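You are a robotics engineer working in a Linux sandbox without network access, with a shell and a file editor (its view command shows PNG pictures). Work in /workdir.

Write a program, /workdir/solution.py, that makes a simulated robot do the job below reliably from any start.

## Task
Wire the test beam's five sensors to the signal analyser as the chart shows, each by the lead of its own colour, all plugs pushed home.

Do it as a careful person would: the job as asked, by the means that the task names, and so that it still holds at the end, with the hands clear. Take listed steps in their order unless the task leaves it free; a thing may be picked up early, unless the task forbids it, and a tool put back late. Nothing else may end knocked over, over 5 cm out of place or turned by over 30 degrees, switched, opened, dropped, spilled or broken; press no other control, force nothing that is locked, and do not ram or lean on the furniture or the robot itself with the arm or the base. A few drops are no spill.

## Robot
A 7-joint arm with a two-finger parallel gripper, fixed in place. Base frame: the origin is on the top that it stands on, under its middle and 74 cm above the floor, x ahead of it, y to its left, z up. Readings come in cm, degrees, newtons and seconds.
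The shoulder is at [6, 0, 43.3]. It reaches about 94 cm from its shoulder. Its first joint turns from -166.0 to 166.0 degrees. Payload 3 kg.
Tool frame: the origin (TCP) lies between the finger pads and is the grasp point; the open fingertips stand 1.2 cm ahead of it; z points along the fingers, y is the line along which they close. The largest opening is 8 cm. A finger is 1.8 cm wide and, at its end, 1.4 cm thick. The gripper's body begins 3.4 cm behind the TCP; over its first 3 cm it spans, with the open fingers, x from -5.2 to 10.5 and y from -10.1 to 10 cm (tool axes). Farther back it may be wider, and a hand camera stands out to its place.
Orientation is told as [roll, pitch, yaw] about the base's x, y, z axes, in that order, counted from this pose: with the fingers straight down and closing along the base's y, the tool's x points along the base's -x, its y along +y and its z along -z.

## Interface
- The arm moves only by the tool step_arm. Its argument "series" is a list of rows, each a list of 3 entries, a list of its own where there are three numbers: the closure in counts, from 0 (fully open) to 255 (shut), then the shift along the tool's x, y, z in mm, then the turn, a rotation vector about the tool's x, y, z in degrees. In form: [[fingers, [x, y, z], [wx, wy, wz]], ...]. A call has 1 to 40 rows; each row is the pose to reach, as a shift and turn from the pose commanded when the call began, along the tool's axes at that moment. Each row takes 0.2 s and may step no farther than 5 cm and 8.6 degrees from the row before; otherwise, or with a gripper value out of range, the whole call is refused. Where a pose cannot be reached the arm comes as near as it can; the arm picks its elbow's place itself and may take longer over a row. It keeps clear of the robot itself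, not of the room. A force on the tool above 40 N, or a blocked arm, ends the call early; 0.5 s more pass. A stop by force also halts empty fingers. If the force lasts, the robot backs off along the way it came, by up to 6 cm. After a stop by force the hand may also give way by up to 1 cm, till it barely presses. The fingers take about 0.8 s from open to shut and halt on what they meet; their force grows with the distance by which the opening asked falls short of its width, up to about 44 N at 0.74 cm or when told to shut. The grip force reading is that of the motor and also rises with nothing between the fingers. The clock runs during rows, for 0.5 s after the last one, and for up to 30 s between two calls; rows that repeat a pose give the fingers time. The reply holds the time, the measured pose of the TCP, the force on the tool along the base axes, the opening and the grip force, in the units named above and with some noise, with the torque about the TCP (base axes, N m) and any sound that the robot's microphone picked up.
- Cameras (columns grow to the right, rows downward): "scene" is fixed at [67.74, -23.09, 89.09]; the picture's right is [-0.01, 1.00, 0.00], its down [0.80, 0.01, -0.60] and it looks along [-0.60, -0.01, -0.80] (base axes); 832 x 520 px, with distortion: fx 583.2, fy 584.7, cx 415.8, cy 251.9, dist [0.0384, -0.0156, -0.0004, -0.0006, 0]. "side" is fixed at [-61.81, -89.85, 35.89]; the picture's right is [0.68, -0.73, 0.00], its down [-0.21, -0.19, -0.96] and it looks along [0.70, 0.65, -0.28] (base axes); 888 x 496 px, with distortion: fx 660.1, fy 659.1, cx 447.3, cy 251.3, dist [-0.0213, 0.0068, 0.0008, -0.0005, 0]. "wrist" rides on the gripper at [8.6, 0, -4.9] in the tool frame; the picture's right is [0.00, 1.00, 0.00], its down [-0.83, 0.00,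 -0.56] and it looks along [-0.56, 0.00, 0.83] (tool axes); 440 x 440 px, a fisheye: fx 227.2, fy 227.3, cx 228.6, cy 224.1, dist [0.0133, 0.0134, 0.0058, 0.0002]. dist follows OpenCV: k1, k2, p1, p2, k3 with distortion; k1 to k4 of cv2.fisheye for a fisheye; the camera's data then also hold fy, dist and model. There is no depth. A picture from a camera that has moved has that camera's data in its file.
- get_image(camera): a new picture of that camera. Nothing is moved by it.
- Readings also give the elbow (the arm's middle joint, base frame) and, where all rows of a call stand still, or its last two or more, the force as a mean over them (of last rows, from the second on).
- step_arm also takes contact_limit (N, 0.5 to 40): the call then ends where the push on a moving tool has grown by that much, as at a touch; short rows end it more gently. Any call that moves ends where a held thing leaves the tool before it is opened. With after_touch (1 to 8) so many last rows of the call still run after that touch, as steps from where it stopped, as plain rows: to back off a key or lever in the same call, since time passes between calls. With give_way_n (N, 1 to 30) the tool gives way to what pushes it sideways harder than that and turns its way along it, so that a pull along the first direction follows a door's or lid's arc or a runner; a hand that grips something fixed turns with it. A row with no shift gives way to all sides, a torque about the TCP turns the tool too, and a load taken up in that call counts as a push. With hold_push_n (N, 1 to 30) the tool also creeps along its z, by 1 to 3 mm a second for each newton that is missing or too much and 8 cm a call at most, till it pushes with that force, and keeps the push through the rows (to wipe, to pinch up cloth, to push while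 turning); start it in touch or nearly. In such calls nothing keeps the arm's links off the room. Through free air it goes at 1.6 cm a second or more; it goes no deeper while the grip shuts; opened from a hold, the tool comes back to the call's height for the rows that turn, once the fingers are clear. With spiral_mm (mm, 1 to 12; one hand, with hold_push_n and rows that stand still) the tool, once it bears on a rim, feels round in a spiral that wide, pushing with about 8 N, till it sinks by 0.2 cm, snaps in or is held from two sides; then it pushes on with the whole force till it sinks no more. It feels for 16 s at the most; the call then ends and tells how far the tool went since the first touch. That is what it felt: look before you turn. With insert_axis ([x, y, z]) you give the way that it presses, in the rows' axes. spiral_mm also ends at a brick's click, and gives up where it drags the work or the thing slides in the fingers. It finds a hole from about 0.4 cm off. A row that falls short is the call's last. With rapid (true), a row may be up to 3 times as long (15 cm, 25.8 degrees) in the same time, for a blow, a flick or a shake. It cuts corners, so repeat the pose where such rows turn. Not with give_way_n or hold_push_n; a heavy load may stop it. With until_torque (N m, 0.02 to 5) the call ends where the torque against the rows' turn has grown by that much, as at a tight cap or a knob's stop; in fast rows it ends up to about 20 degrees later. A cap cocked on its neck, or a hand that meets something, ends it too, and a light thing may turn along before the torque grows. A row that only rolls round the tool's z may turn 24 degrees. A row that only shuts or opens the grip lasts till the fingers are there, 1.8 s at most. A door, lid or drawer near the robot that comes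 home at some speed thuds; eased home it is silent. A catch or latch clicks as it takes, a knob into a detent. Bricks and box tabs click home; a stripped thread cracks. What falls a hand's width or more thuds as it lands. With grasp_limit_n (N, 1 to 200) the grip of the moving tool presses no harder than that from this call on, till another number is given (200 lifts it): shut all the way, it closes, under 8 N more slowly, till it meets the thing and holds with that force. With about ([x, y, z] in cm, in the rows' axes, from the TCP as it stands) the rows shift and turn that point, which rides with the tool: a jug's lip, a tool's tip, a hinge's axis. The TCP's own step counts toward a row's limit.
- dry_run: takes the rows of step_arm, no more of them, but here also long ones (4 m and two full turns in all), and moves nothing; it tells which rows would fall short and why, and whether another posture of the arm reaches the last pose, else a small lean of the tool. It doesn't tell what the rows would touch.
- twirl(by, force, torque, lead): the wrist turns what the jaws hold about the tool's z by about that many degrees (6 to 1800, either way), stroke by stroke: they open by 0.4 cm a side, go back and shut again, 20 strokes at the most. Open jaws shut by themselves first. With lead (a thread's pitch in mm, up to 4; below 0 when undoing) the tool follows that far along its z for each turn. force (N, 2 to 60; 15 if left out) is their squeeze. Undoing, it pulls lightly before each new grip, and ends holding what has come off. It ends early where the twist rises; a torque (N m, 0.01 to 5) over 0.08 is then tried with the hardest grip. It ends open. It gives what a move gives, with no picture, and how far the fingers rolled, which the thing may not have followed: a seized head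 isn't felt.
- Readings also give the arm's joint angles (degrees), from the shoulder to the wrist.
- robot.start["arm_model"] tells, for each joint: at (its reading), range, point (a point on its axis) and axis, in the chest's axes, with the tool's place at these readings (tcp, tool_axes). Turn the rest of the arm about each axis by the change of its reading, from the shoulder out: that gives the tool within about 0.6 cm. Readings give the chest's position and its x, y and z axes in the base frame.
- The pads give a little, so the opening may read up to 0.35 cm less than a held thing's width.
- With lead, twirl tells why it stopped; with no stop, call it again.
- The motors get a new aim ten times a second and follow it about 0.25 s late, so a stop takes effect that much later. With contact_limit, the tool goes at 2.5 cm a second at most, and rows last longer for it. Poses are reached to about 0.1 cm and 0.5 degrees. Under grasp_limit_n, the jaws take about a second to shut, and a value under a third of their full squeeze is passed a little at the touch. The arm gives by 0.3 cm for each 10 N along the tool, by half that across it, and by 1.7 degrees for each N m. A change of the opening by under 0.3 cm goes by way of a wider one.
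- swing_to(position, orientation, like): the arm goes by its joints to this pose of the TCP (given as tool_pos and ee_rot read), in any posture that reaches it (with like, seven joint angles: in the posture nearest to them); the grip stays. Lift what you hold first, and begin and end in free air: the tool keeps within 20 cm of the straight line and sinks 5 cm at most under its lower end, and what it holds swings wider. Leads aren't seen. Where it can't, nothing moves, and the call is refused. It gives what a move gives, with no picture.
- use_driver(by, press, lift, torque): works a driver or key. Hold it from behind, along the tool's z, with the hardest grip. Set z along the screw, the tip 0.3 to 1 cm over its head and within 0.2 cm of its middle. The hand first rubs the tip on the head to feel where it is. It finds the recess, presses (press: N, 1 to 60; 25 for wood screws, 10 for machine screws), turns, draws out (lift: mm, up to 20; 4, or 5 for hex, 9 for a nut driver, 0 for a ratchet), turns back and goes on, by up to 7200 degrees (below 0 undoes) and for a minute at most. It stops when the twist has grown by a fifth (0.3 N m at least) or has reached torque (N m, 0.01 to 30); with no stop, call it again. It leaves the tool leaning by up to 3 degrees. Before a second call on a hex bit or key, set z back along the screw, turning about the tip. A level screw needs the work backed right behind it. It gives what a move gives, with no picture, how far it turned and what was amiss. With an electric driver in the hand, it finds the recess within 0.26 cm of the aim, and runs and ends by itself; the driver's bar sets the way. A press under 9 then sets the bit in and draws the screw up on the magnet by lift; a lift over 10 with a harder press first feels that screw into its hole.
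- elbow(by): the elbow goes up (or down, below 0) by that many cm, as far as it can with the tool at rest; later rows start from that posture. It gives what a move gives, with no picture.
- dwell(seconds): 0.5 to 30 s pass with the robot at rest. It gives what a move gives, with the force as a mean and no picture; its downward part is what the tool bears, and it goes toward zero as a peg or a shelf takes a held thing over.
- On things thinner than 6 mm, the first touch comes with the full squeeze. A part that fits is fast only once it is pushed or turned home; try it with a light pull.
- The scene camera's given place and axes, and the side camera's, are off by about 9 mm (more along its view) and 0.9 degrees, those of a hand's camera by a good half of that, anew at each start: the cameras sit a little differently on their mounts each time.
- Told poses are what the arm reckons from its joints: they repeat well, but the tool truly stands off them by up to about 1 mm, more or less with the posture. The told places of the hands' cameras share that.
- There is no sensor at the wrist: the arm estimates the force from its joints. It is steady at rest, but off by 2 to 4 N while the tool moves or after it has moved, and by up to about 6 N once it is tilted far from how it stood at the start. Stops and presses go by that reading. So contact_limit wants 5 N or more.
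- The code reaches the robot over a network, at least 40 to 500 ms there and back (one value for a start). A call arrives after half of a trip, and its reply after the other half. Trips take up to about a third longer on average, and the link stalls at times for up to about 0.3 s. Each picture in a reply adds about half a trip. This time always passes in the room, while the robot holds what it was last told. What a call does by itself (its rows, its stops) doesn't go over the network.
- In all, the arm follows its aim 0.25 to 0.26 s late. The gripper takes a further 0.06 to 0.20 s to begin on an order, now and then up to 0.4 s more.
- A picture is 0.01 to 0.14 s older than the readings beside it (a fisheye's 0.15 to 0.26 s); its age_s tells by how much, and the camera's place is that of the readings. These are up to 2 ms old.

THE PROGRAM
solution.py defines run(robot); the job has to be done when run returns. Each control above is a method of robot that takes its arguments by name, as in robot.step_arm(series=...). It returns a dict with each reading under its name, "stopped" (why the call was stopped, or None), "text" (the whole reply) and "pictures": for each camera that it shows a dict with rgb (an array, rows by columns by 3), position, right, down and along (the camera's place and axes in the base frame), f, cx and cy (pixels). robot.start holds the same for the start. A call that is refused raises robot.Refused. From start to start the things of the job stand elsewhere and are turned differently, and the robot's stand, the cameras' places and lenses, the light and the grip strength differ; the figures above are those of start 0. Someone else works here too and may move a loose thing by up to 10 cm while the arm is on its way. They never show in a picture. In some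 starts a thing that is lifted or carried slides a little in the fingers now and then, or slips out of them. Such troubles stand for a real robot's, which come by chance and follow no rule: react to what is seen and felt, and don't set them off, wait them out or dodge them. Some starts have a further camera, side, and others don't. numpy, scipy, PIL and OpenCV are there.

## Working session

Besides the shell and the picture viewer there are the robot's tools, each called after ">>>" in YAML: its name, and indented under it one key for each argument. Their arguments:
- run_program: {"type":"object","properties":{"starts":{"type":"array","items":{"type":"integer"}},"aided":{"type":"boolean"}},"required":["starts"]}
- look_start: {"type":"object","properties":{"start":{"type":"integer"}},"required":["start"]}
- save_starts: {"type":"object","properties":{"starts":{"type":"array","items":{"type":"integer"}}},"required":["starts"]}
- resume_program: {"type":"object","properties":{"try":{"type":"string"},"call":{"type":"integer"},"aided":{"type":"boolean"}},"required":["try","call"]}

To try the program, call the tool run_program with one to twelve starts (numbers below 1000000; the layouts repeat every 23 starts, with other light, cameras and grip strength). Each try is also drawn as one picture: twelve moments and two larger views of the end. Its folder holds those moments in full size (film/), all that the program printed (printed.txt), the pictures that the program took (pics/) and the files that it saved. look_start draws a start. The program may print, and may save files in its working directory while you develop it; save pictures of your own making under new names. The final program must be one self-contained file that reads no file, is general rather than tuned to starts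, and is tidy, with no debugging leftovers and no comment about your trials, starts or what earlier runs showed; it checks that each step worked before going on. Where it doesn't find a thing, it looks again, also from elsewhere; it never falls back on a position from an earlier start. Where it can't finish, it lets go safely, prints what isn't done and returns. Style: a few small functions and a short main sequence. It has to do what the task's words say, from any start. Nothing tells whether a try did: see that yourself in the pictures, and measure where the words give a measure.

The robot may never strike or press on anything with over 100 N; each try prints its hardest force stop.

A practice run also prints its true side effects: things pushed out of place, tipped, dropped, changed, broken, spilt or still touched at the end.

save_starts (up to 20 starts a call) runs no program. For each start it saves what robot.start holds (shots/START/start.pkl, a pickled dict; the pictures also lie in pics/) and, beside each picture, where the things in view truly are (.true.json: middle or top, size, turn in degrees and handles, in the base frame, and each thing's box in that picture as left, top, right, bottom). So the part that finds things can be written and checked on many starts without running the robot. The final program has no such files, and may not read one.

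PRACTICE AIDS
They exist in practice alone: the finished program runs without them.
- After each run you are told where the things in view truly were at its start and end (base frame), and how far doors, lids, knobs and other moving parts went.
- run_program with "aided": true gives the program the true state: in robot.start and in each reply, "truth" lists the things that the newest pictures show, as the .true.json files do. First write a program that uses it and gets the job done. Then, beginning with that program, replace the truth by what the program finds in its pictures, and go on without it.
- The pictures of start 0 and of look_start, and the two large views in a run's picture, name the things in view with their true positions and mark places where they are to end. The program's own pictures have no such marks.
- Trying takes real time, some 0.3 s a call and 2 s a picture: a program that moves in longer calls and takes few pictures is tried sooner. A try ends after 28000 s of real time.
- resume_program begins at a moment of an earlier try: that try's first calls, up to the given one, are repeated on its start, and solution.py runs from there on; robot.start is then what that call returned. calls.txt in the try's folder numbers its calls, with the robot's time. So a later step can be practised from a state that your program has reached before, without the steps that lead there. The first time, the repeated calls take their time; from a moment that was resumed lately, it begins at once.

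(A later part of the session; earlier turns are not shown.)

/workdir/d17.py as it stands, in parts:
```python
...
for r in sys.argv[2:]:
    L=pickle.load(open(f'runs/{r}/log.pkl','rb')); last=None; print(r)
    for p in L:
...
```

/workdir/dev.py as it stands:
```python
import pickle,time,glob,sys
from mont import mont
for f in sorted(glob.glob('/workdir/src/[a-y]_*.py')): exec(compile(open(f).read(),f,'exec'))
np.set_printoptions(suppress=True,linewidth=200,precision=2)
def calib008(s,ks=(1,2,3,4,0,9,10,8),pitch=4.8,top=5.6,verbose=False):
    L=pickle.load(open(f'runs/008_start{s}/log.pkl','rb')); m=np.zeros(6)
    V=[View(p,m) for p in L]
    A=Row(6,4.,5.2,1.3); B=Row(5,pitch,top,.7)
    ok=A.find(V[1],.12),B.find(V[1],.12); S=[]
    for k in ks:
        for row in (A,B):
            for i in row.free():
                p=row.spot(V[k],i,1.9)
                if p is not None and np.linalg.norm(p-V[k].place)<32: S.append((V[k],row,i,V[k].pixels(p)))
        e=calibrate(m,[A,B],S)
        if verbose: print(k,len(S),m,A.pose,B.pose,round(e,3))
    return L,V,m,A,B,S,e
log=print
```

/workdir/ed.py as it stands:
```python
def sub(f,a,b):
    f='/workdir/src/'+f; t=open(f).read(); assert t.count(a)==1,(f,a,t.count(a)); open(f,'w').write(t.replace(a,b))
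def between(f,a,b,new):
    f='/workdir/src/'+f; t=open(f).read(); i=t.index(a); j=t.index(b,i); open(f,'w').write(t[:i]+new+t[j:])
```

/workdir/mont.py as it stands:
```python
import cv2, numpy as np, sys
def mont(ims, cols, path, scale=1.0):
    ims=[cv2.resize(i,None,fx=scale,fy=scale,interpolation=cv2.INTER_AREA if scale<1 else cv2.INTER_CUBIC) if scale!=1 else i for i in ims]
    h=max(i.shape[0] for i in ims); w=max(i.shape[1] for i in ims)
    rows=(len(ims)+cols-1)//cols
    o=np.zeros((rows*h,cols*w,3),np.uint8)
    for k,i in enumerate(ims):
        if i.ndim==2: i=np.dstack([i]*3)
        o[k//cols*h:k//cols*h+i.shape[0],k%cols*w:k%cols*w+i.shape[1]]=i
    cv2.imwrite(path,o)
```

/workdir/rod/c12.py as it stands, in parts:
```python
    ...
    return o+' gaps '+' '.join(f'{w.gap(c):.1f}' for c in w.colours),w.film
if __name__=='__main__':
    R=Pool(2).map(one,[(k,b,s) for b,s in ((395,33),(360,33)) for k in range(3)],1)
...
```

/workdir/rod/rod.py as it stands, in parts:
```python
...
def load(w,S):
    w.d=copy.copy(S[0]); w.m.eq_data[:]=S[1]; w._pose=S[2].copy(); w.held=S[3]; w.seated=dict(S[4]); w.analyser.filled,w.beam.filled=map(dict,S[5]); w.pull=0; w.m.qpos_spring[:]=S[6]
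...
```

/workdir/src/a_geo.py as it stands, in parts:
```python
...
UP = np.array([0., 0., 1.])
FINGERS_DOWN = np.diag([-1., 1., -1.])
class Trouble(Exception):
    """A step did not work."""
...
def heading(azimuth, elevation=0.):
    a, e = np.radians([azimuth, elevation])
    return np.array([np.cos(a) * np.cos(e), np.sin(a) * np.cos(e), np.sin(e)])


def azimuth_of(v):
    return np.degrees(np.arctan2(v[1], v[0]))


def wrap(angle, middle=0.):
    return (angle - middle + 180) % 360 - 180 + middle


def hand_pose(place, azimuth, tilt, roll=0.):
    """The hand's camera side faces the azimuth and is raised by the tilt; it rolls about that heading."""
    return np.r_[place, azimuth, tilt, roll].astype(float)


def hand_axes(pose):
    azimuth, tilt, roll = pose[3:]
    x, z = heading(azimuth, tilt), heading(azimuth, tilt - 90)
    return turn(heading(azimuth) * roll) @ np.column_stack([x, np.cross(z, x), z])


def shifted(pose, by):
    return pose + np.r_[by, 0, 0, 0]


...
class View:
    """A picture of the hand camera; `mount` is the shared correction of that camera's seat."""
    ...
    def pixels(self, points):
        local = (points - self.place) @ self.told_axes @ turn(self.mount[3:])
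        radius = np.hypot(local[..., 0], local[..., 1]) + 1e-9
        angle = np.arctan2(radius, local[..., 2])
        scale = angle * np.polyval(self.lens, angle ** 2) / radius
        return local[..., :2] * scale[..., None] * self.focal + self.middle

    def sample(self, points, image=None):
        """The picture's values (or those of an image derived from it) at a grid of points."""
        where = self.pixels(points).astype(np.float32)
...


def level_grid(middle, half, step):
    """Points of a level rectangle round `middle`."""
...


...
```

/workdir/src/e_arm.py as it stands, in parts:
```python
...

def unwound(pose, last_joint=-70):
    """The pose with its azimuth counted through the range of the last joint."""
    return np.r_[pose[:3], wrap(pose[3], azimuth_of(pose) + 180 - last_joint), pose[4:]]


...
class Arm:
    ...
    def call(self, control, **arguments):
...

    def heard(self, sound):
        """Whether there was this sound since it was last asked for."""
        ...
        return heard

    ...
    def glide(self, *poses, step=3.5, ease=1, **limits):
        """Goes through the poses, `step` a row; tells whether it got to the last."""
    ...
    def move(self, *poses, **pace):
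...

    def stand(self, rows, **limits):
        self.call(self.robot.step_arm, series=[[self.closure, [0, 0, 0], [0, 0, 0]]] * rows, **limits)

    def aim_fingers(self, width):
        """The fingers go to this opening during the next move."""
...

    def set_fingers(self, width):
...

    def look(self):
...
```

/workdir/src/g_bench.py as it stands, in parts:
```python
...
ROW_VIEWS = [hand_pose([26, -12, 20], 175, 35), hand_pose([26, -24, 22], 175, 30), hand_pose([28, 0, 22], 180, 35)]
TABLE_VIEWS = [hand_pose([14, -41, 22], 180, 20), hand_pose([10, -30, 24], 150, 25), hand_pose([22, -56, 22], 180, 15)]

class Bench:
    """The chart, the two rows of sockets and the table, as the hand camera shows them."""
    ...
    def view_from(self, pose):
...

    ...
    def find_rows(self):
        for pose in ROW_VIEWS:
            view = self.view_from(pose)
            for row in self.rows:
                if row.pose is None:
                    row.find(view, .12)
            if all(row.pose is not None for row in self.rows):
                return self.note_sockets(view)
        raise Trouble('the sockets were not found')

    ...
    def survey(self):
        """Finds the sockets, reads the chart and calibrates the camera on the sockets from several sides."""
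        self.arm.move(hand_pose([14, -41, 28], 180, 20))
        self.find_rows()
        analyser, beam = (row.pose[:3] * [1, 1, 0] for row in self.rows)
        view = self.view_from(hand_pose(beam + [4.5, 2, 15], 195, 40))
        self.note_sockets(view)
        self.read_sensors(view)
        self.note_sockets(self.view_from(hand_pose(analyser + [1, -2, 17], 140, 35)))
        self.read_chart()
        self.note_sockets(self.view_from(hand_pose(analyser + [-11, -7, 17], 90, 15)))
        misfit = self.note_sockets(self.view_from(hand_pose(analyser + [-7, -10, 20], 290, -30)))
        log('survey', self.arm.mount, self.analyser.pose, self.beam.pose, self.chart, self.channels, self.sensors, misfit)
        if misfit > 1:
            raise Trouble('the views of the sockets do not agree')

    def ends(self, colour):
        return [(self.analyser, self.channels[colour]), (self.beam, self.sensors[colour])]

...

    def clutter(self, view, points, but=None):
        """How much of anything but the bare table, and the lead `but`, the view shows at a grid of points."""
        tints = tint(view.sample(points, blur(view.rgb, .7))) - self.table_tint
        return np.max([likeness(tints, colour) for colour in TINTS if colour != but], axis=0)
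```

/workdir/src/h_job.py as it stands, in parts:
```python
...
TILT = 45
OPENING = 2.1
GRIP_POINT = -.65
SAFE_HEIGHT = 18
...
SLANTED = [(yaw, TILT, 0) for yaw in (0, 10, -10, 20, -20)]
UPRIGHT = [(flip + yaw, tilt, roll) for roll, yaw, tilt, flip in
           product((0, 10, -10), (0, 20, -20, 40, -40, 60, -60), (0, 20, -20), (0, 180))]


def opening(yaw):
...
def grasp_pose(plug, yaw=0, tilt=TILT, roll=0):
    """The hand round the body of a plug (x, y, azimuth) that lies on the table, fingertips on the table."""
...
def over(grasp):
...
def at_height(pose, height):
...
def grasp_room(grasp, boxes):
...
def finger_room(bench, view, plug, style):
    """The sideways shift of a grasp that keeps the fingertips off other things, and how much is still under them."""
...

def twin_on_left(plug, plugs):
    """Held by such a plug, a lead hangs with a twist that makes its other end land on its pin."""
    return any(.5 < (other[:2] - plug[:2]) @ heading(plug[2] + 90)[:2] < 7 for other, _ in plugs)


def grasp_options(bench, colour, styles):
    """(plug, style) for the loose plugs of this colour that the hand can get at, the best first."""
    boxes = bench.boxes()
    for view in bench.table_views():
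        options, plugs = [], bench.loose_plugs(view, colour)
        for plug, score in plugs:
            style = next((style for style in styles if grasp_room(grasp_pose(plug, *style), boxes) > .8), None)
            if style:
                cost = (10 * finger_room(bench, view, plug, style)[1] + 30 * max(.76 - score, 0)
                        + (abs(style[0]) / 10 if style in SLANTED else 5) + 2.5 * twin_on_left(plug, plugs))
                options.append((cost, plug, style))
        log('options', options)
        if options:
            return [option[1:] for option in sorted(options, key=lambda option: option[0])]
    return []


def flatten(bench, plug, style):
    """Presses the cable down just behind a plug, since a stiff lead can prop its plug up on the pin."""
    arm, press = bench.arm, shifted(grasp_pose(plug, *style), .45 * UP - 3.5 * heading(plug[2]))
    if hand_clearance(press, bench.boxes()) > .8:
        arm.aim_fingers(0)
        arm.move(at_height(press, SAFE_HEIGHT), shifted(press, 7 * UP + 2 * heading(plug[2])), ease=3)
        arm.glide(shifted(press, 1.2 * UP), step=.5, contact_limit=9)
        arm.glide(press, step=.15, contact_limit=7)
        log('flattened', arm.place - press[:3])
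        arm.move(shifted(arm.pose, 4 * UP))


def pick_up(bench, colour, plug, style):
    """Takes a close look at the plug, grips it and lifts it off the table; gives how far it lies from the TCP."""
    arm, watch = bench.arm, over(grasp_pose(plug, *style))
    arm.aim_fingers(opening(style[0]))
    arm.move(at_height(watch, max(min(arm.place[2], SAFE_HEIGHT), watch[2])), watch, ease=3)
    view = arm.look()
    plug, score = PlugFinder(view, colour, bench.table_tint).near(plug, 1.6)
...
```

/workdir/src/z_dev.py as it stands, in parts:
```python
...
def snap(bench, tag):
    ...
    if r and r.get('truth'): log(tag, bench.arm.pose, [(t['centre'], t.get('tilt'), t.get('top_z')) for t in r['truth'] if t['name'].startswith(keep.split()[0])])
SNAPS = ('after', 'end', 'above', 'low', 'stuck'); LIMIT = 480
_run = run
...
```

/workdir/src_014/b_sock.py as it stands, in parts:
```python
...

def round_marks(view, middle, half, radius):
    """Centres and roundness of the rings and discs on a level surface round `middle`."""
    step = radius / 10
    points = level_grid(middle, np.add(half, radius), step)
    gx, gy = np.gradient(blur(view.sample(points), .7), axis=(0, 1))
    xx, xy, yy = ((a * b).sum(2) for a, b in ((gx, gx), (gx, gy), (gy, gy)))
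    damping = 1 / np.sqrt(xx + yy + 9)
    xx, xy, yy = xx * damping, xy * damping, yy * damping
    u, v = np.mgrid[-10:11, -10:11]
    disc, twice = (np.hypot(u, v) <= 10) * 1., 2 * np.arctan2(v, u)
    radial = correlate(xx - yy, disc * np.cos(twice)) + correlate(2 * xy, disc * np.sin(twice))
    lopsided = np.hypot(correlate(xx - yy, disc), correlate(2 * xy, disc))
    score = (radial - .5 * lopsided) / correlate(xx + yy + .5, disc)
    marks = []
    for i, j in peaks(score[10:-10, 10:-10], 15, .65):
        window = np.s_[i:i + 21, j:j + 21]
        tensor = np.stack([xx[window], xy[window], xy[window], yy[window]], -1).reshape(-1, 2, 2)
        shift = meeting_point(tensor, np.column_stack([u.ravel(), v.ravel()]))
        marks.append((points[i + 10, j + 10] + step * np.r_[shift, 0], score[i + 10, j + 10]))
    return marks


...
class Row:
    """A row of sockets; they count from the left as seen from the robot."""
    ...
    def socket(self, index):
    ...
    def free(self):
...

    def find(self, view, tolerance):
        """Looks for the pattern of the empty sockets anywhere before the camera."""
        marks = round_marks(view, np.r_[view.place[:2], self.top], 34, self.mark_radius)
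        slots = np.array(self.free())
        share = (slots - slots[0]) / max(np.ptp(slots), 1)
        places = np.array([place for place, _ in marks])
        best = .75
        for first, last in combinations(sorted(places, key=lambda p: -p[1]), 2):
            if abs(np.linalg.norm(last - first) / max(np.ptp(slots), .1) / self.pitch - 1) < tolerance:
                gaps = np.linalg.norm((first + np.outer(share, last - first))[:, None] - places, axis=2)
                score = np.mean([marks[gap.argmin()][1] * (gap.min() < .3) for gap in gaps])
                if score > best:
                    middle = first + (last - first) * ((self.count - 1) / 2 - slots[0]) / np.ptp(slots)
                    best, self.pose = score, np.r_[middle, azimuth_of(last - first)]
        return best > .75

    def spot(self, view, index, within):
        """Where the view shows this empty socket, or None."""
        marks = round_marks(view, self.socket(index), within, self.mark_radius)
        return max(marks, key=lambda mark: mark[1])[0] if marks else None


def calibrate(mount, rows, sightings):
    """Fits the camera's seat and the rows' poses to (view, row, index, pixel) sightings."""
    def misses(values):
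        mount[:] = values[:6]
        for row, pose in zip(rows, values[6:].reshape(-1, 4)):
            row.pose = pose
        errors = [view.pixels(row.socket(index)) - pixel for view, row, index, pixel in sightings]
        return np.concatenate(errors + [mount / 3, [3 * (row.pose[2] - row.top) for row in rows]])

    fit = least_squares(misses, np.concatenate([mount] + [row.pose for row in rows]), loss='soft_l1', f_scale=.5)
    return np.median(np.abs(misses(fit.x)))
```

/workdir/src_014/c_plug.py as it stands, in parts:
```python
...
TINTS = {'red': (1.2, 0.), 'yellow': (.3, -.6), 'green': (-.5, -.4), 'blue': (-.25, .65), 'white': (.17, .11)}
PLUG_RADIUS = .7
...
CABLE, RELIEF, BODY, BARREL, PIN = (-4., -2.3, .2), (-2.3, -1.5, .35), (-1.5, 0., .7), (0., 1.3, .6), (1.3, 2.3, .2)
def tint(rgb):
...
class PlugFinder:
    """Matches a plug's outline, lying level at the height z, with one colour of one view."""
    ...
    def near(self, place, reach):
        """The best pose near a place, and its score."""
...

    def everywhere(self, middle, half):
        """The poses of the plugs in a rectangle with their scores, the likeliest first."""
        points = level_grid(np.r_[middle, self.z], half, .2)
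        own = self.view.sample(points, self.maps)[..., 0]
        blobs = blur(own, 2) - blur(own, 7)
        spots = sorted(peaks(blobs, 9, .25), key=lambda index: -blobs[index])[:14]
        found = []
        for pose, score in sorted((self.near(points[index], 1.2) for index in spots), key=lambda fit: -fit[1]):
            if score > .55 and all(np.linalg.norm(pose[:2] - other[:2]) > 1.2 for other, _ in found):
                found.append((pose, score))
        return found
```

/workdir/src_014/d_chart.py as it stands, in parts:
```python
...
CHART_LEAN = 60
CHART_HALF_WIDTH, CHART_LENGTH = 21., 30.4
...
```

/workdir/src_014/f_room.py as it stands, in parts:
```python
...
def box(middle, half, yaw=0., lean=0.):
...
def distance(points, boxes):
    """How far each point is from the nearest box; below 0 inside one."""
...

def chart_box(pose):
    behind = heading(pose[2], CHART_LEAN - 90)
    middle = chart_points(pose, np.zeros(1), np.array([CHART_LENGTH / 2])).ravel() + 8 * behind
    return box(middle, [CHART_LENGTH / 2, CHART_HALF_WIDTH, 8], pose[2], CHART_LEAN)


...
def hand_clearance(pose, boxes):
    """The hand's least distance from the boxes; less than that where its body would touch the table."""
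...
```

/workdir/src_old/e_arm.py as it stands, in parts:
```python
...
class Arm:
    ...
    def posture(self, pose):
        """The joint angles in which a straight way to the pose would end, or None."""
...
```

View /workdir/v/b.png

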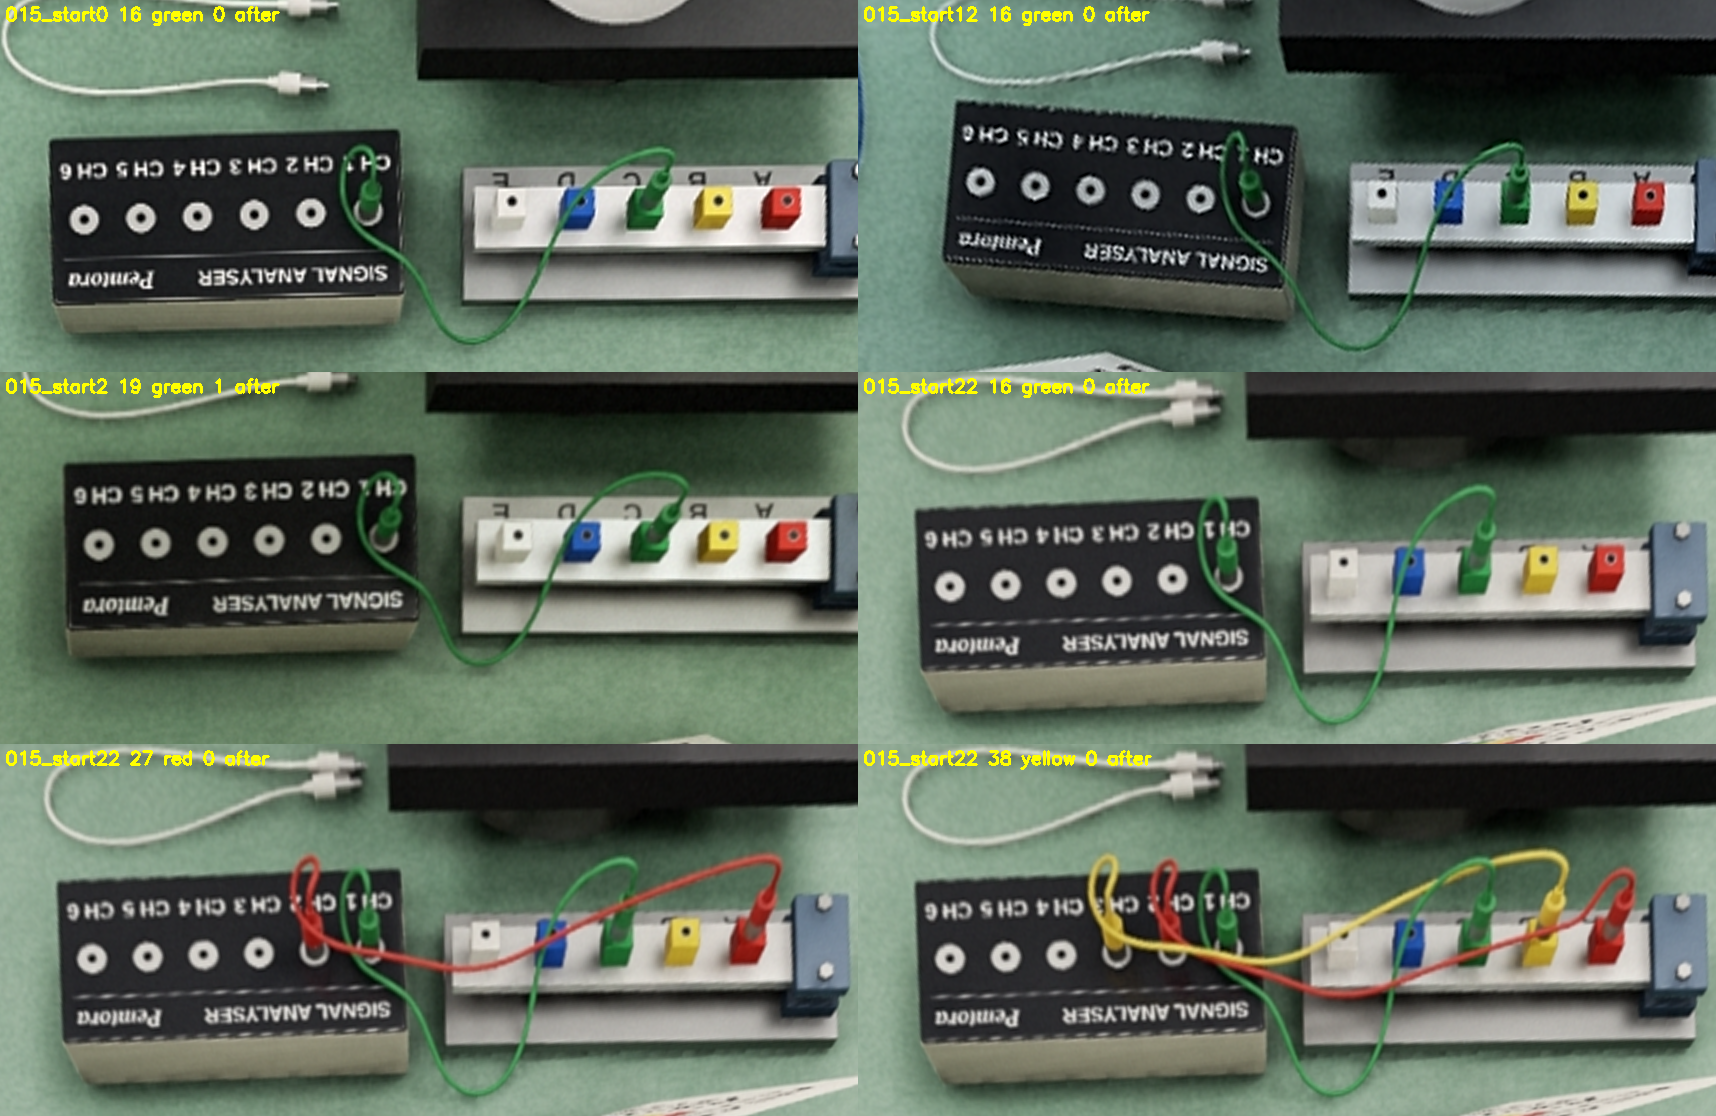

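```bash
cd /workdir && cat > d19.py <<'E'
from dev import *
import re
def hollow(view,place,r):
    ring=np.array([heading(a)*r for a in range(0,360,30)]); P=place+np.vstack([ring*.15,ring])[None]
    g=view.sample(P).mean(2)[0]; return (np.sort(g[12:])[1]-g[:12].mean())/g[12:].mean()
R={}
for f in sorted(glob.glob('runs/01[35]*/log.txt')):
    t=open(f).read(); m=re.search(r'survey (\[.*?\]) (\[.*?\]) (\[.*?\])',t); mt,a,b=[np.array(x[1:-1].split(),float) for x in m.groups()]
    A=Row(6,4.,5.2,1.3); B=Row(5,4.8,5.6,.7); A.pose=a; B.pose=b
    L=pickle.load(open(f.replace('txt','pkl'),'rb')); seated=[]
    for p in L:
        if p['cam']=='scene' and p.get('truth'): seated=[np.array(x['centre']) for x in p['truth'] if 'plug' in x['name'] and 6<x['centre'][2]<7.3]
        if p['cam']!='wrist': continue
        v=View(p,mt)
        for n,row in (('A',A),('B',B)):
            for i in range(row.count):
                s=row.socket(i); d=np.linalg.norm(s-v.place); px=v.pixels(s)
                if d>32 or px[1]>255 or np.linalg.norm(px-220)>190: continue
                full=any(np.linalg.norm(x[:2]-s[:2])<1 for x in seated)
                mk=round_marks(v,s,.6,row.mark_radius); best=max(mk,key=lambda m:m[1]) if mk else None
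                R.setdefault((n,full),[]).append((best[1] if best else 0,hollow(v,best[0],row.mark_radius*.57) if best else -1,d,f[5:-8],p['tag'],i))
for k,r in R.items():
    a=np.array([x[:2] for x in r]); print(k,len(r),'found',(a[:,0]>0).mean().round(2),'score',np.percentile(a[a[:,0]>0,0],[0,5,50,95,100]) if (a[:,0]>0).any() else '','hollow',np.percentile(a[a[:,0]>0,1],[0,5,25,50,95,100]) if (a[:,0]>0).any() else '')
    if k[1]: print([x for x in r if x[0]>0][:8])
    else: print([x[2:] for x in r if x[0]==0][:14])
E
python d19.py | cut -c1-900
```

```text
('A', False) 268 found 0.96 score [0.69 0.87 0.96 0.97 0.98] hollow [0.04 0.23 0.77 0.9  0.96 0.97]
[(np.float64(29.605193051774783), '013_start0', '5 ', 1), (np.float64(20.1696701978878), '013_start0', '50 white 0', 0), (np.float64(28.828632626701594), '013_start19', '5 ', 1), (np.float64(18.591389592028406), '013_start19', '51 white 0', 0), (np.float64(20.32784826819153), '013_start2', '48 white 0', 0), (np.float64(29.60351987089722), '015_start0', '5 ', 1), (np.float64(30.99864646747539), '015_start0', '14 green 0', 1), (np.float64(29.730960675341407), '015_start12', '14 green 0', 1), (np.float64(30.629074984819137), '015_start22', '5 ', 1), (np.float64(29.91501366876441), '015_start22', '14 green 0', 1)]
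('B', False) 153 found 0.94 score [0.67 0.83 0.92 0.95 0.96] hollow [-0.04  0.26  0.51  0.77  0.91  0.93]
[(np.float64(28.996641977873747), '013_start0', '50 white 0', 4), (np.float64(29.157540115076355), '013_start12', '8 yellow 0', 3), (np.float64(29.04977521955348), '013_start2', '49 white 0', 4), (np.float64(26.005817326990787), '015_start0', '19 red 0', 3), (np.float64(25.33770533274208), '015_start12', '19 red 0', 3), (np.float64(16.30081456855044), '015_start2', '17 green 1', 4), (np.float64(25.802365095201786), '015_start2', '22 red 0', 3), (np.float64(25.40644938984374), '015_start22', '19 red 0', 3), (np.float64(28.823793460644865), '015_start22', '30 yellow 0', 3)]
('A', True) 28 found 0.25 score [0.66 0.66 0.7  0.74 0.74] hollow [-0.07 -0.06 -0.03  0.01  0.08  0.09]
[(np.float32(0.6579537), np.float32(-0.026511926), np.float64(13.33336091745773), '013_start0', '40 red 0', 2), (np.float32(0.74220896), np.float32(0.010355739), np.float64(13.393333479296517), '013_start0', '60 green 0', 1), (np.float32(0.67161375), np.float32(0.06460556), np.float64(15.435728960546662), '013_start0', '60 green 0', 2), (np.float32(0.72354), np.float32(-0.034922034), np.float64(14.020458005949322), '013_start19', '61 green 0', 1), (np.float32(0.69683814), np.float32(0.090774104), np.float64(16.273556063568204), '013_start19', '61 green 0', 2), (np.float32(0.7070904), np.float32(-0.067306064), np.float64(15.379495154086065), '013_start2', '49 white 0', 2), (np.float32(0.6563372), np.float32(0.03135372), np.float64(15.367571246517388), '015_start22', '30 yellow 0', 1)]
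('B', True) 22 found 0.09 score [0.69 0.7  0.71 0.72 0.73] hollow [-0.28 -0.27 -0.25 -0.23 -0.19 -0.19]
[(np.float32(0.6947691), np.float32(-0.27767152), np.float64(14.249158359633878), '013_start12', '39 red 0', 1), (np.float32(0.7250028), np.float32(-0.18626283), np.float64(15.120889170326015), '013_start2', '44 red 0', 1)]
```

```bash
cd /workdir && python - <<'E'
from ed import *
# ---------------- rows
between('b_sock.py','    def find(self','def calibrate','''    def find(self, view, tolerance):
        """The pose at which the view shows the whole pattern of the empty sockets, or None."""
        height = self.top if self.pose is None else self.pose[2]
        marks = round_marks(view, np.r_[view.place[:2], height], 34, self.mark_radius)
        slots = np.array(self.free())
        share = (slots - slots[0]) / max(np.ptp(slots), 1)
        places = np.array([place for place, _ in marks])
        best, pose = EMPTY, None
        for first, last in combinations(sorted(places, key=lambda p: -p[1]), 2):
            if abs(np.linalg.norm(last - first) / max(np.ptp(slots), .1) / self.pitch - 1) < tolerance:
                gaps = np.linalg.norm((first + np.outer(share, last - first))[:, None] - places, axis=2)
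                scores = [marks[gap.argmin()][1] * (gap.min() < .3) for gap in gaps]
                score = np.mean(scores) if len(slots) > 4 else min(scores)
                if score > best:
                    middle = first + (last - first) * ((self.count - 1) / 2 - slots[0]) / np.ptp(slots)
                    best, pose = score, np.r_[middle, azimuth_of(last - first)]
        return pose

    def follow(self, view):
        """Takes over the row's new pose if the view shows that it was moved, and tells whether it was."""
        pose = self.find(view, .05)
        moved = (pose is not None and .5 < np.linalg.norm(pose[:2] - self.pose[:2]) < 13
                 and abs(wrap(pose[3] - self.pose[3])) < 45)
        if moved:
            log('MOVED', self.pose, pose)
            self.pose = pose
        return moved

    def spot(self, view, index, within, least=.65):
        """Where the view shows this socket to be empty, or None."""
        marks = round_marks(view, self.socket(index), within, self.mark_radius)
        place, score = max(marks, key=lambda mark: mark[1], default=(None, 0))
        return place if score > least else None


''')
sub('b_sock.py','def round_marks','''# A socket looks rounder than this only while it is empty
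EMPTY = .78


def round_marks''')
sub('g_bench.py','''                    row.find(view, .12)''','''                    row.pose = row.find(view, .12)''')
sub('g_bench.py','''        self.arm.move(hand_pose([14, -41, 28], 180, 20))
''','''        self.arm.go_home()
''')
between('g_bench.py','    def ends(','    def clutter','''    def inspect(self):
        """Looks at both rows, and strikes off the plugs that have come out."""
        for row in self.rows:
            view = self.view_from(hand_pose(row.pose[:3] * [1, 1, 0] + [5, 0, 24], 180, 35))
            row.follow(view)
            for index in list(row.filled):
                if row.spot(view, index, .6, EMPTY) is not None:
                    log('OUT', row.count, index)
                    del row.filled[index]

    def ends(self, colour):
        return (self.analyser, self.channels[colour]), (self.beam, self.sensors[colour])

    def seated(self, colour):
        """Whether the lead is in its channel, and whether it is in its sensor."""
        return [index in row.filled for row, index in self.ends(colour)]

    def table_views(self):
        """Views of the table from one place after another, as long as more are asked for."""
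        self.arm.go_home()
        self.table = self.arm.look()
        self.table_tint = np.median(tint(self.table.sample(level_grid([3, -45, 0], (12, 22), .5))), (0, 1))
        self.analyser.follow(self.table)
        yield self.table
        yield from map(self.view_from, TABLE_VIEWS)

    def loose_plugs(self, colour):
        """A view that shows plugs of this colour on the table, and their poses with their scores."""
        for view in self.table_views():
            found = PlugFinder(view, colour, self.table_tint).everywhere([6, -44], (20, 36))
            log('plugs', colour, [np.r_[pose, score] for pose, score in found])
            plugs = [(pose, score) for pose, score in found if score > .68 and view.pixels(np.r_[pose[:2], 0])[1] < 300
                     and distance(np.array([[*pose[:2], 1]]), self.boxes())[0] > 1]
            if plugs:
                return view, plugs
        raise Trouble(f'no loose {colour} plug was found')

''')
sub('g_bench.py','TABLE_VIEWS = [hand_pose([14, -41, 22], 180, 20), hand_pose','TABLE_VIEWS = [hand_pose')
sub('g_bench.py',''' for colour in TINTS if colour != but], axis=0)
''',''' for colour in TINTS if colour != but], axis=0)

    def crowding(self, spot, but=None):
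        """How much there lies round a place on the table."""
        points = level_grid(np.r_[spot[:2], .4], 6, .25)
        weights = np.exp(-((points[..., :2] - spot[:2]) ** 2).sum(2) / 18)
        return np.average(self.clutter(self.table, points, but), weights=weights)
''')
# ---------------- arm
sub('e_arm.py','''def unwound(''','''HOME = hand_pose([14, -41, 22], 180, 20)
# The joints at home, with the elbow on the side from which the wrist can follow all the ways below
HOME_JOINTS = [-119, 8, 44, 147, -40, 40, -42]


def unwound(''')
sub('e_arm.py','''    def stand(''','''    def go_home(self):
        """Brings the hand over the open table, and the arm into its usual posture."""
        if not self.glide(HOME, ease=2) or np.abs(np.subtract(self.reply['joint angles'], HOME_JOINTS)).max() > 15:
            angles = Rotation.from_matrix(hand_axes(HOME) @ FINGERS_DOWN).as_euler('xyz', degrees=True)
            self.call(self.robot.swing_to, position=HOME[:3].tolist(), orientation=angles.tolist(), like=HOME_JOINTS)

    def stand(''')
sub('f_room.py','''ravel() + 8 * behind
    return box(middle, [CHART_LENGTH / 2, CHART_HALF_WIDTH, 8], pose[2], CHART_LEAN)''','''ravel() + 8 * behind
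    return box(middle, [CHART_LENGTH / 2, CHART_HALF_WIDTH, 9], pose[2], CHART_LEAN)''')
sub('f_room.py','''def chart_box(pose):
''','''def chart_box(pose):
    """The chart with its stand, and 1 cm to spare before it."""
''')
# ---------------- plugs
sub('c_plug.py','''    def everywhere(''','''    def cable(self, plug, length):
        """Poses 1 cm apart along the cable that runs out of a plug."""
        path = [np.r_[plug[:2] + RELIEF[0] * heading(plug[2])[:2], plug[2]]]
        for _ in range(length):
            azimuths = path[-1][2] + np.arange(-24, 25, 3)
            backwards = -np.array([heading(azimuth) for azimuth in azimuths])
            probes = np.r_[path[-1][:2], .3] + backwards[:, None] * np.arange(.5, 2.1, .25)[:, None]
            best = np.argmax(self.view.sample(probes, self.maps)[..., 0].mean(1) - abs(azimuths - path[-1][2]) / 500)
            path.append(np.r_[path[-1][:2] + backwards[best, :2], azimuths[best]])
        return path

    def everywhere(''')
E
python - <<'E'
t=open('/workdir/src/h_job.py').read()
head=t[:t.index('def twin_on_left')]
new=head+'''def twin_on_left(plug, plugs):
    """Held by such a plug, a lead hangs with a twist that can make its other end land on its pin."""
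    return any(.5 < (other[:2] - plug[:2]) @ heading(plug[2] + 90)[:2] < 7 for other, _ in plugs)


def fitting_style(plug, styles, boxes, room=.8):
    return next((style for style in styles if grasp_room(grasp_pose(plug, *style), boxes) > room), None)


def grasp_options(bench, view, plugs):
    """(plug, style) for those of the plugs that the hand can get at, the best first."""
    options = []
    for plug, score in plugs:
        style = fitting_style(plug, SLANTED + UPRIGHT, bench.boxes())
        if style:
            cost = (10 * finger_room(bench, view, plug, style)[1] + 30 * max(.76 - score, 0)
                    + (abs(style[0]) / 10 if style in SLANTED else 5) + 2.5 * twin_on_left(plug, plugs))
            options.append((cost, plug, style))
    log('options', options)
    return [option[1:] for option in sorted(options, key=lambda option: option[0])]


def come_over(arm, pose):
    arm.move(at_height(pose, max(min(arm.place[2], SAFE_HEIGHT), pose[2])), pose, ease=3)


def close_on(arm, grasp):
    """Sets the fingertips down and shuts them, unless they land on something; gives how high they stopped."""
    arm.move(shifted(grasp, 1.8 * UP), ease=3)
    arm.glide(shifted(grasp, -.2 * UP), step=.12, contact_limit=7)
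    height = arm.place[2] - grasp[2]
    arm.glide(shifted(arm.pose, .05 * UP))
    if height < .9:
        arm.set_fingers(0)
    log('gripped', height, arm.width)
    return height


def flatten(bench, plug, style):
    """Presses the cable down just behind a plug, since a stiff lead can prop its plug up on the pin."""
    arm, press = bench.arm, shifted(grasp_pose(plug, *style), .45 * UP - 3.5 * heading(plug[2]))
    if hand_clearance(press, bench.boxes()) > .8:
        arm.aim_fingers(0)
        arm.move(at_height(press, SAFE_HEIGHT), shifted(press, 7 * UP + 2 * heading(plug[2])), ease=3)
        arm.glide(shifted(press, 1.2 * UP), step=.5, contact_limit=9)
        arm.glide(press, step=.15, contact_limit=7)
        log('flattened', arm.place - press[:3])
        arm.move(shifted(arm.pose, 4 * UP))


def tug(bench, view, colour, plug):
    """Draws a plug that the fingers cannot get round to a freer place, by its cable."""
    arm, boxes = bench.arm, bench.boxes()
    places = PlugFinder(view, colour, bench.table_tint).cable(plug, 12)[5:]
    holds = [(place, style) for place in places if (style := fitting_style(place, PINCHES, boxes))]
    if not holds:
        raise Trouble(f'the {colour} plug is out of reach')
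    place, style = min(holds, key=lambda hold: finger_room(bench, view, *hold)[1])
    grasp = grasp_pose(place, *style)
    pulls = [7 * heading(place[2] + angle) for angle in range(120, 241, 20)]
    pull = min(pulls, key=lambda pull: bench.crowding(plug + pull) + (plug[0] + pull[0] < -6)
               + (hand_clearance(shifted(grasp, pull + UP), boxes) < .8))
    log('tug', plug, place, style, pull)
    arm.aim_fingers(OPENING)
    come_over(arm, over(grasp))
    if close_on(arm, grasp) < .9:
        arm.glide(shifted(grasp, UP), shifted(grasp, pull + UP), step=.5, contact_limit=10)
        arm.set_fingers(OPENING)
    arm.move(over(arm.pose))


def pick_up(bench, colour, plug, style):
    """Takes a close look at the plug and lifts it; gives how far it lies from the TCP, or None if it is hemmed in."""
    arm, watch = bench.arm, over(grasp_pose(plug, *style))
    arm.aim_fingers(opening(style[0]))
    come_over(arm, watch)
    view = arm.look()
    plug, score = PlugFinder(view, colour, bench.table_tint).near(plug, 1.6)
    style = fitting_style(plug, SLANTED * (style in SLANTED) + [style], bench.boxes(), .4)
    log('close', plug, score, style)
    if score < .68 or not style or abs(wrap(plug[2] + style[0] - watch[3])) > 35:
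        raise Trouble(f'the {colour} plug is not where it was')
    shift, under = finger_room(bench, view, plug, style)
    grasp = shifted(grasp_pose(plug, *style), shift)
    log('under', shift, under)
    arm.aim_fingers(opening(style[0]))
    height = np.inf if under > .3 else close_on(arm, grasp)
    bench.held = style, max(height, 0)
    arm.move(over(grasp))
    if height >= .9:
        return None
    if style not in SLANTED or height > .45 or not 1.15 < arm.width < 1.4:
        raise Trouble(f'the {colour} plug is not held well')
    return PLUG_RADIUS - grasp[2] - height - .05


def take_plug(bench, colour, failures):
    """Picks a loose plug of the lead up; gives how far it lies from the TCP."""
    view, plugs = bench.loose_plugs(colour)
    options = grasp_options(bench, view, plugs)
    plug, style = options[failures // 2 % len(options)] if options else (plugs[0][0], None)
    if style and (failures or any(bench.seated(colour))):
        flatten(bench, plug, style)
    drop = pick_up(bench, colour, plug, style) if style else None
    if drop is None:
        tug(bench, view, colour, plug)
        raise Trouble(f'the {colour} plug was hemmed in')
    return drop


def free_spot(bench, colour):
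    """A clear place (x, y, azimuth) for a plug whose lead runs from there to its channel with little slack."""
    socket, boxes = bench.analyser.socket(bench.channels[colour]), bench.boxes()

    def cost(spot):
        return (100 * bench.crowding(spot, colour) + .5 * max(2 - spot[0], 0) + max(-57 - spot[1], 0)
                + abs(spot[2] - 220) / 15 + abs(np.linalg.norm(spot[:2] - socket[:2]) - 32) / 8
                + 10 * (grasp_room(grasp_pose(spot), boxes) < 3))

    return min((np.r_[(socket + reach * heading(azimuth))[:2], azimuth]
                for reach, azimuth in product(range(26, 37, 2), range(195, 246, 5))), key=cost)


def lay_down(bench, colour):
    """Puts the plug that the hand holds on a clear place."""
    arm, (style, height), spot = bench.arm, bench.held, free_spot(bench, colour)
    grasp = shifted(grasp_pose(spot, *style), height * UP)
    arm.move(at_height(shifted(grasp, -6 * heading(spot[2])), SAFE_HEIGHT), shifted(grasp, 3 * UP), ease=3)
    arm.glide(grasp, step=.2, contact_limit=7)
    arm.set_fingers(arm.width + 1.2)
    arm.move(over(grasp))


# ---------------------------------------------------------------- carrying it

HANGING_HEIGHT = 52
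# How a hanging lead is laid down: how far its upper end is past the place for the lower one, its height, the tilt
LANDING = [(-7, 48, -15), (-4, 43, -15), (5, 40, -20), (12, 35, -30)]
# The way round a lead's first plug: the place as counted from its socket, the azimuth, the tilt
ROUND = [([-11, -22, 16], 240, 25), ([7, -18, 18], 245, 20), ([9, -4, 18], 255, 10), ([7, 9, 18], 290, -25)]
# That way goes on till it is this far from the first plug, which draws the slack out
SNUG = 33


def outward_at(place, tilt=TILT - 90):
    """The hand at a place, turned as far outwards as the last joint allows."""
    return hand_pose(place, min(azimuth_of(place) + 372, 345), tilt)


def lay_out(bench, colour, above):
    """Lifts the lead clear, turns the hand round, and lays the far end on a clear place on the way to a socket."""
    arm, spot = bench.arm, free_spot(bench, colour)
    log('spot', spot)
    start = unwound(arm.pose)
    middle = np.clip(start[:2] - 14 * heading(start[3])[:2], [-4, -60], [10, -33])
    arm.move(hand_pose([*middle, HANGING_HEIGHT], min(start[3], 280), min(start[4], 20)), step=2.5, ease=6)
    ways = [outward_at(np.r_[spot[:2], height] - past * heading(spot[2]), tilt) for past, height, tilt in LANDING]
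    ways = [shifted(pose, 3.5 * heading(pose[3])) for pose in ways]
    arm.move(at_height(ways[0], HANGING_HEIGHT - 2), step=2, ease=6)
    arm.move(*ways[1:], step=1.5, ease=4)
    arm.move(at_height(shifted(above, 4 * heading(spot[2])), 24), above, step=2, ease=4)


def clear_of(boxes, pose):
    """The pose, drawn towards the robot as far as the chart asks for."""
    drawn = (shifted(pose, [-back, 0, 0]) for back in range(9))
    return next((pose for pose in drawn if hand_clearance(pose, boxes) > .5), pose)


def way_round(bench, colour):
    first = bench.analyser.socket(bench.channels[colour]) * [1, 1, 0]
    return [clear_of(bench.boxes(), hand_pose(first + place, azimuth, tilt)) for place, azimuth, tilt in ROUND]


def lead_round(bench, colour, above):
    """Takes the second plug round the first one, so that the slack comes to lie on the side away from the robot."""
    arm, far = bench.arm, bench.analyser.socket(bench.channels[colour])[1] + SNUG
    beyond = [hand_pose([above[0] + 5, far, above[2]], 350, TILT - 90)] if far > above[1] + 1 else []
    last = [clear_of(bench.boxes(), pose) for pose in beyond + [shifted(above, [6, 0, 0])]]
    arm.move(at_height(arm.pose, 11), *way_round(bench, colour), *last, above, step=2.5, ease=3)


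def come_back(arm):
    """Brings the hand up and, from the rows of sockets, back over the open table."""
    pose = arm.pose
    if pose[0] > 15 and pose[4] < -30:
        arm.move(at_height(pose, max(pose[2], 26)), outward_at([21, min(pose[1], -24), 27]),
                 outward_at([14, -41, 26]), ease=3)
    elif pose[2] < SAFE_HEIGHT - 2:
        arm.move(at_height(pose, SAFE_HEIGHT))


# ---------------------------------------------------------------- plugging it in

PIN_AHEAD = 2.3 - GRIP_POINT + .21
PIN_DEPTH = .95
SENSOR_TURN = 0


def plugging_pose(socket, azimuth, drop):
    """The hand with the tip of the pin on a socket; the plug's axis is `drop` from the TCP."""
    return hand_pose(socket + PIN_AHEAD * UP - drop * heading(azimuth), azimuth, TILT - 90)


def waiting_pose(bench, row, index, drop):
    """The hand high over a socket: square to the row, unless the chart or other plugs would be in its way."""
    boxes = bench.boxes()

    def merit(azimuth):
        pose = shifted(plugging_pose(row.socket(index), azimuth, drop), -PIN_DEPTH * UP)
        return (min(hand_clearance(pose, boxes), .5) - abs(azimuth - wanted) / 100
                - max(wrap(azimuth - azimuth_of(pose)) - 45, 0) / 10)

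    square = row.pose[3] + 90
    wanted = square + SENSOR_TURN * (row is bench.beam)
    azimuth = max(square + np.arange(-35, 36, 5), key=merit)
    log('azimuth', azimuth - square, merit(azimuth))
    return shifted(plugging_pose(row.socket(index), azimuth, drop), 8.5 * UP - 1.5 * heading(azimuth))


def aim(bench, row, index, drop):
    """Looks down at the socket; gives the pose in which the pin touches it."""
    arm = bench.arm
    view = arm.look()
    if row.follow(view):
        arm.move(waiting_pose(bench, row, index, drop), ease=3)
        view = arm.look()
    socket = row.spot(view, index, .6, EMPTY)
    log('socket', row.socket(index), None if socket is None else socket - row.socket(index), arm.width)
    snap(bench, 'above')
    return plugging_pose(row.socket(index) if socket is None else socket, arm.pose[3], drop)


def sweep(arm, touch, way):
    """Wipes the pin across the socket, to move a cable that lies on it."""
    skim = shifted(touch, .22 * UP)
    arm.glide(shifted(skim, 2 * UP - 2 * way), shifted(skim, -2 * way), step=.4, contact_limit=8)
    arm.glide(shifted(skim, 2.2 * way), skim, step=.4, contact_limit=8)


def push_home(arm, touch):
    """Pushes the pin down, and feels round for the hole where it lands on the rim; tells whether it snapped in."""
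    arm.heard('snap')
    arm.glide(shifted(touch, -(PIN_DEPTH + 1) * UP), step=.15, contact_limit=17)
    log('pushed', arm.place - touch[:3], arm.reply['force'], 'snap' in arm.sounds)
    if 'snap' not in arm.sounds and abs(arm.place[2] - touch[2] + .15) < .25:
        arm.glide(shifted(arm.pose, .2 * UP), contact_limit=15)
        arm.stand(2, hold_push_n=16, spiral_mm=5, insert_axis=(-UP @ arm.axes).tolist())
        log('spiral', arm.place - touch[:3], 'snap' in arm.sounds)
    return arm.heard('snap')


def beside(seat):
    """The hand drawn back from a plug that stands in its socket."""
    return shifted(seat, 4.5 * UP + 2.8 * heading(seat[3]))


def plug_in(bench, row, index, drop):
    """Pushes the plug that is held over the socket home, and lets go."""
    arm, touch = bench.arm, aim(bench, row, index, drop)
    if arm.width < 1 or 'pop' in arm.sounds:
        raise Trouble('a plug was lost on the way')
    arm.move(shifted(touch, 3 * UP), ease=3)
    arm.glide(shifted(touch, 1.2 * UP), step=.4, contact_limit=10)
    for way in (0, 90, 180, 270, None):
        if push_home(arm, touch):
            row.filled[index] = arm.pose - np.r_[row.socket(index), 0, 0, 0], drop
            arm.set_fingers(OPENING + .5)
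            return arm.move(beside(arm.pose))
        arm.glide(shifted(arm.pose, 2.5 * UP), step=.3, contact_limit=25)
        snap(bench, 'stuck')
        if way is None or arm.width < 1:
            raise Trouble('a plug did not go into its socket')
        sweep(arm, touch, heading(way))


def pull_out(bench, row, index):
    """Takes a seated plug as it was held when it went in; gives how far it lies from the TCP."""
    arm, (offset, drop) = bench.arm, row.filled[index]
    seat = shifted(offset, row.socket(index))
    arm.aim_fingers(OPENING + .5)
    arm.go_home()
    arm.move(outward_at([14, -41, 26]), outward_at([21, min(seat[1], -24), 27]), at_height(beside(seat), 26),
             beside(seat), ease=3)
    arm.move(shifted(seat, .1 * UP), step=.4, contact_limit=10)
    arm.set_fingers(0)
    bench.held = SLANTED[0], 0
    arm.glide(shifted(arm.pose, 2.5 * UP), step=.25)
    if arm.heard('pop'):
        del row.filled[index]
    if index in row.filled or arm.width < 1:
        arm.set_fingers(OPENING + .5)
        raise Trouble('a plug could not be taken out again')
    come_back(arm)
    return drop


# ---------------------------------------------------------------- the job

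ATTEMPTS = 10


def plug_next_end(bench, colour, failures):
    """Plugs the lead into its channel or, after that, its sensor; begins anew where it cannot go on."""
    (channel, sensor), (in_channel, in_sensor) = bench.ends(colour), bench.seated(colour)
    if in_sensor or in_channel and failures > 3:
        drop, in_channel = pull_out(bench, *(sensor if in_sensor else channel)), False
    else:
        drop = take_plug(bench, colour, failures)
    carry, socket = (lead_round, sensor) if in_channel else (lay_out, channel)
    carry(bench, colour, waiting_pose(bench, *socket, drop))
    plug_in(bench, *socket, drop)


def free_hand(bench, colour):
    """Lays down whatever the hand still holds, and brings it back over the table."""
    arm = bench.arm
    if arm.closure == 255 and arm.width > .2:
        if bench.seated(colour)[0] and arm.place[0] > 15 and arm.place[2] > 5:
            arm.move(at_height(arm.pose, 19), *way_round(bench, colour)[::-1], step=2.5, ease=3)
        come_back(arm)
        lay_down(bench, colour)
    come_back(arm)


def let_go(arm):
    arm.set_fingers(OPENING + .5)
    arm.glide(at_height(arm.pose, max(arm.place[2], 24)), step=1, contact_limit=20)


def attempt(bench, step, *arguments):
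    """Tells whether the step worked."""
    try:
        step(bench, *arguments)
    except (Trouble, bench.arm.robot.Refused) as trouble:
        log('TROUBLE', step.__name__, trouble)
        return False
    return True


def unwired(bench):
    """The leads that are not in at both ends, from the first channel on, since each is led round the ones before it."""
    return [colour for colour in sorted(bench.channels, key=bench.channels.get) if not all(bench.seated(colour))]


def wire(bench):
    left, failures = dict.fromkeys(bench.channels, ATTEMPTS), dict.fromkeys(bench.channels, 0)
    while colour := next((colour for colour in unwired(bench) if left[colour]), None):
        left[colour] -= 1
        log('===', colour, failures[colour])
        failures[colour] = 0 if attempt(bench, plug_next_end, colour, failures[colour]) else failures[colour] + 1
        if not attempt(bench, free_hand, colour):
            let_go(bench.arm)
        snap(bench, 'after')
        if bench.arm.heard('pop') or not unwired(bench):
            attempt(bench, Bench.inspect)


def run(robot):
    bench = Bench(Arm(robot))
    if attempt(bench, Bench.survey) or attempt(bench, Bench.survey):
        wire(bench)
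        print(f'Not wired: {", ".join(unwired(bench))}.' if unwired(bench) else 'All five sensors are wired.')
    else:
        print('Nothing is wired: the sockets or the chart could not be made out.')
    bench.arm.glide(at_height(HOME, 30), ease=2)
    snap(bench, 'end')
'''
new=new.replace('''           product((0, 10, -10), (0, 20, -20, 40, -40, 60, -60), (0, 20, -20), (0, 180))]
''','''           product((0, 10, -10), (0, 20, -20, 40, -40, 60, -60), (0, 20, -20), (0, 180))]
PINCHES = [(flip, tilt, 0) for tilt, flip in product((0, 20, -20, TILT), (0, 180))]
''')
open('/workdir/src/h_job.py','w').write(new)
E
cd /workdir; sed -i 's/LIMIT = 480/LIMIT = 1000/' src/z_dev.py; sh mk.sh
cat > d20.py <<'E'
from dev import *
import re
def bench_of(r):
    t=open(f'runs/{r}/log.txt').read(); m=re.search(r'survey (\[.*?\]) (\[.*?\]) (\[.*?\]) (\[.*?\])',t); mt,a,b,c=[np.array(x[1:-1].split(),float) for x in m.groups()]
    B=Bench(None); B.analyser.pose=a; B.beam.pose=b; B.chart=c; B.channels={'red':1,'yellow':2,'green':0,'blue':5,'white':3}; B.sensors={'red':0,'yellow':1,'green':2,'blue':3,'white':4}
    return B,mt,pickle.load(open(f'runs/{r}/log.pkl','rb'))
def set_table(B,v): B.table=v; B.table_tint=np.median(tint(v.sample(level_grid([3,-45,0],(12,22),.5))),(0,1))
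class FakeArm:
    place=np.array([0,0,20.]); pose=np.zeros(6); width=0
    def __getattr__(s,n): return lambda *a,**k:None
if __name__=='__main__':
    I=[]
    for r,k,c in (('015_start22',39,'white'),('014_start12',45,'white'),('014_start2',39,'white'),('014_start2',62,'green'),('015_start0',7,'green'),('015_start0',7,'yellow')):
        B,mt,L=bench_of(r); v=View(L[k],mt); set_table(B,v); B.arm=FakeArm(); F=PlugFinder(v,c,B.table_tint); pl=[p for p in F.everywhere([6,-44],(20,36)) if p[1]>.68]
        im=v.sample(level_grid([5,-38,.3],(17,30),.1)).astype(np.uint8)[...,::-1].copy(); px=lambda p:(int((p[1]+68)*10),int((p[0]+12)*10))
        for p,s in pl:
            for q in F.cable(p,12): cv2.circle(im,px(q),1,(255,0,255),-1)
            log=lambda *a:(print(r,*a),cv2.arrowedLine(im,px(a[2]),px(a[2]+a[4]),(0,0,255),2)) if a[0]=='tug' else None
            t=time.time()
            try: tug(B,v,c,p)
            except Trouble as e: print(e)
        I.append(im)
    mont(I,3,'v/a.png')
    # rows: no false moves?
    log=print
    for r in sorted(glob.glob('runs/01[35]*')):
        B,mt,L=bench_of(r[5:]); n=[0,0]; t=time.time()
        for p in L[7:]:
            if p['cam']=='scene':
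                S=[np.array(x['centre']) for x in p['truth'] if 'plug' in x['name'] and 6<x['centre'][2]<7.3]
                for row in B.rows: row.filled={i:1 for i in range(row.count) if any(np.linalg.norm(x[:2]-row.socket(i)[:2])<1 for x in S)}
            else:
                for j,row in enumerate(B.rows):
                    q=row.find(View(p,mt),.05)
                    if q is not None:
                        n[j]+=1
                        if np.linalg.norm(q[:2]-row.pose[:2])>.4: print(r,p['tag'],j,row.free(),q-row.pose)
        print(r,n,round(time.time()-t))
E
python d20.py
```

```text
1145 solution.py
tug [  5.35 -17.05  89.25] [  4.78 -24.32  80.25] (0, 20, 0) [-6.57 -2.42  0.  ]
gripped 18.524550726063808 0
the white plug is out of reach
the white plug is out of reach
the white plug is out of reach
the white plug is out of reach
tug [  3.17 -19.25  96.75] [  3.39 -33.52  87.75] (0, 0, 0) [-6.19 -3.26  0.  ]
gripped 18.76 0
the white plug is out of reach
tug [ -1.58 -18.87  92.25] [ -1.81 -26.16  83.25] (0, 0, 0) [-3.15 -6.25  0.  ]
gripped 18.76 0
tug [  0.82 -18.57  95.25] [  2.76 -32.73  98.25] (0, 0, 0) [-5.5  -4.33  0.  ]
gripped 18.76 0
runs/013_start0 [19, 1] 17Traceback (most recent call last):
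  File "/workdir/d20.py", line 34, in <module>
    q=row.find(View(p,mt),.05)
  File "/workdir/src/b_sock.py", line 63, in find
    share = (slots - slots[0]) / max(np.ptp(slots), 1)
                     ~~~~~^^^
IndexError: index 0 is out of bounds for axis 0 with size 0
```

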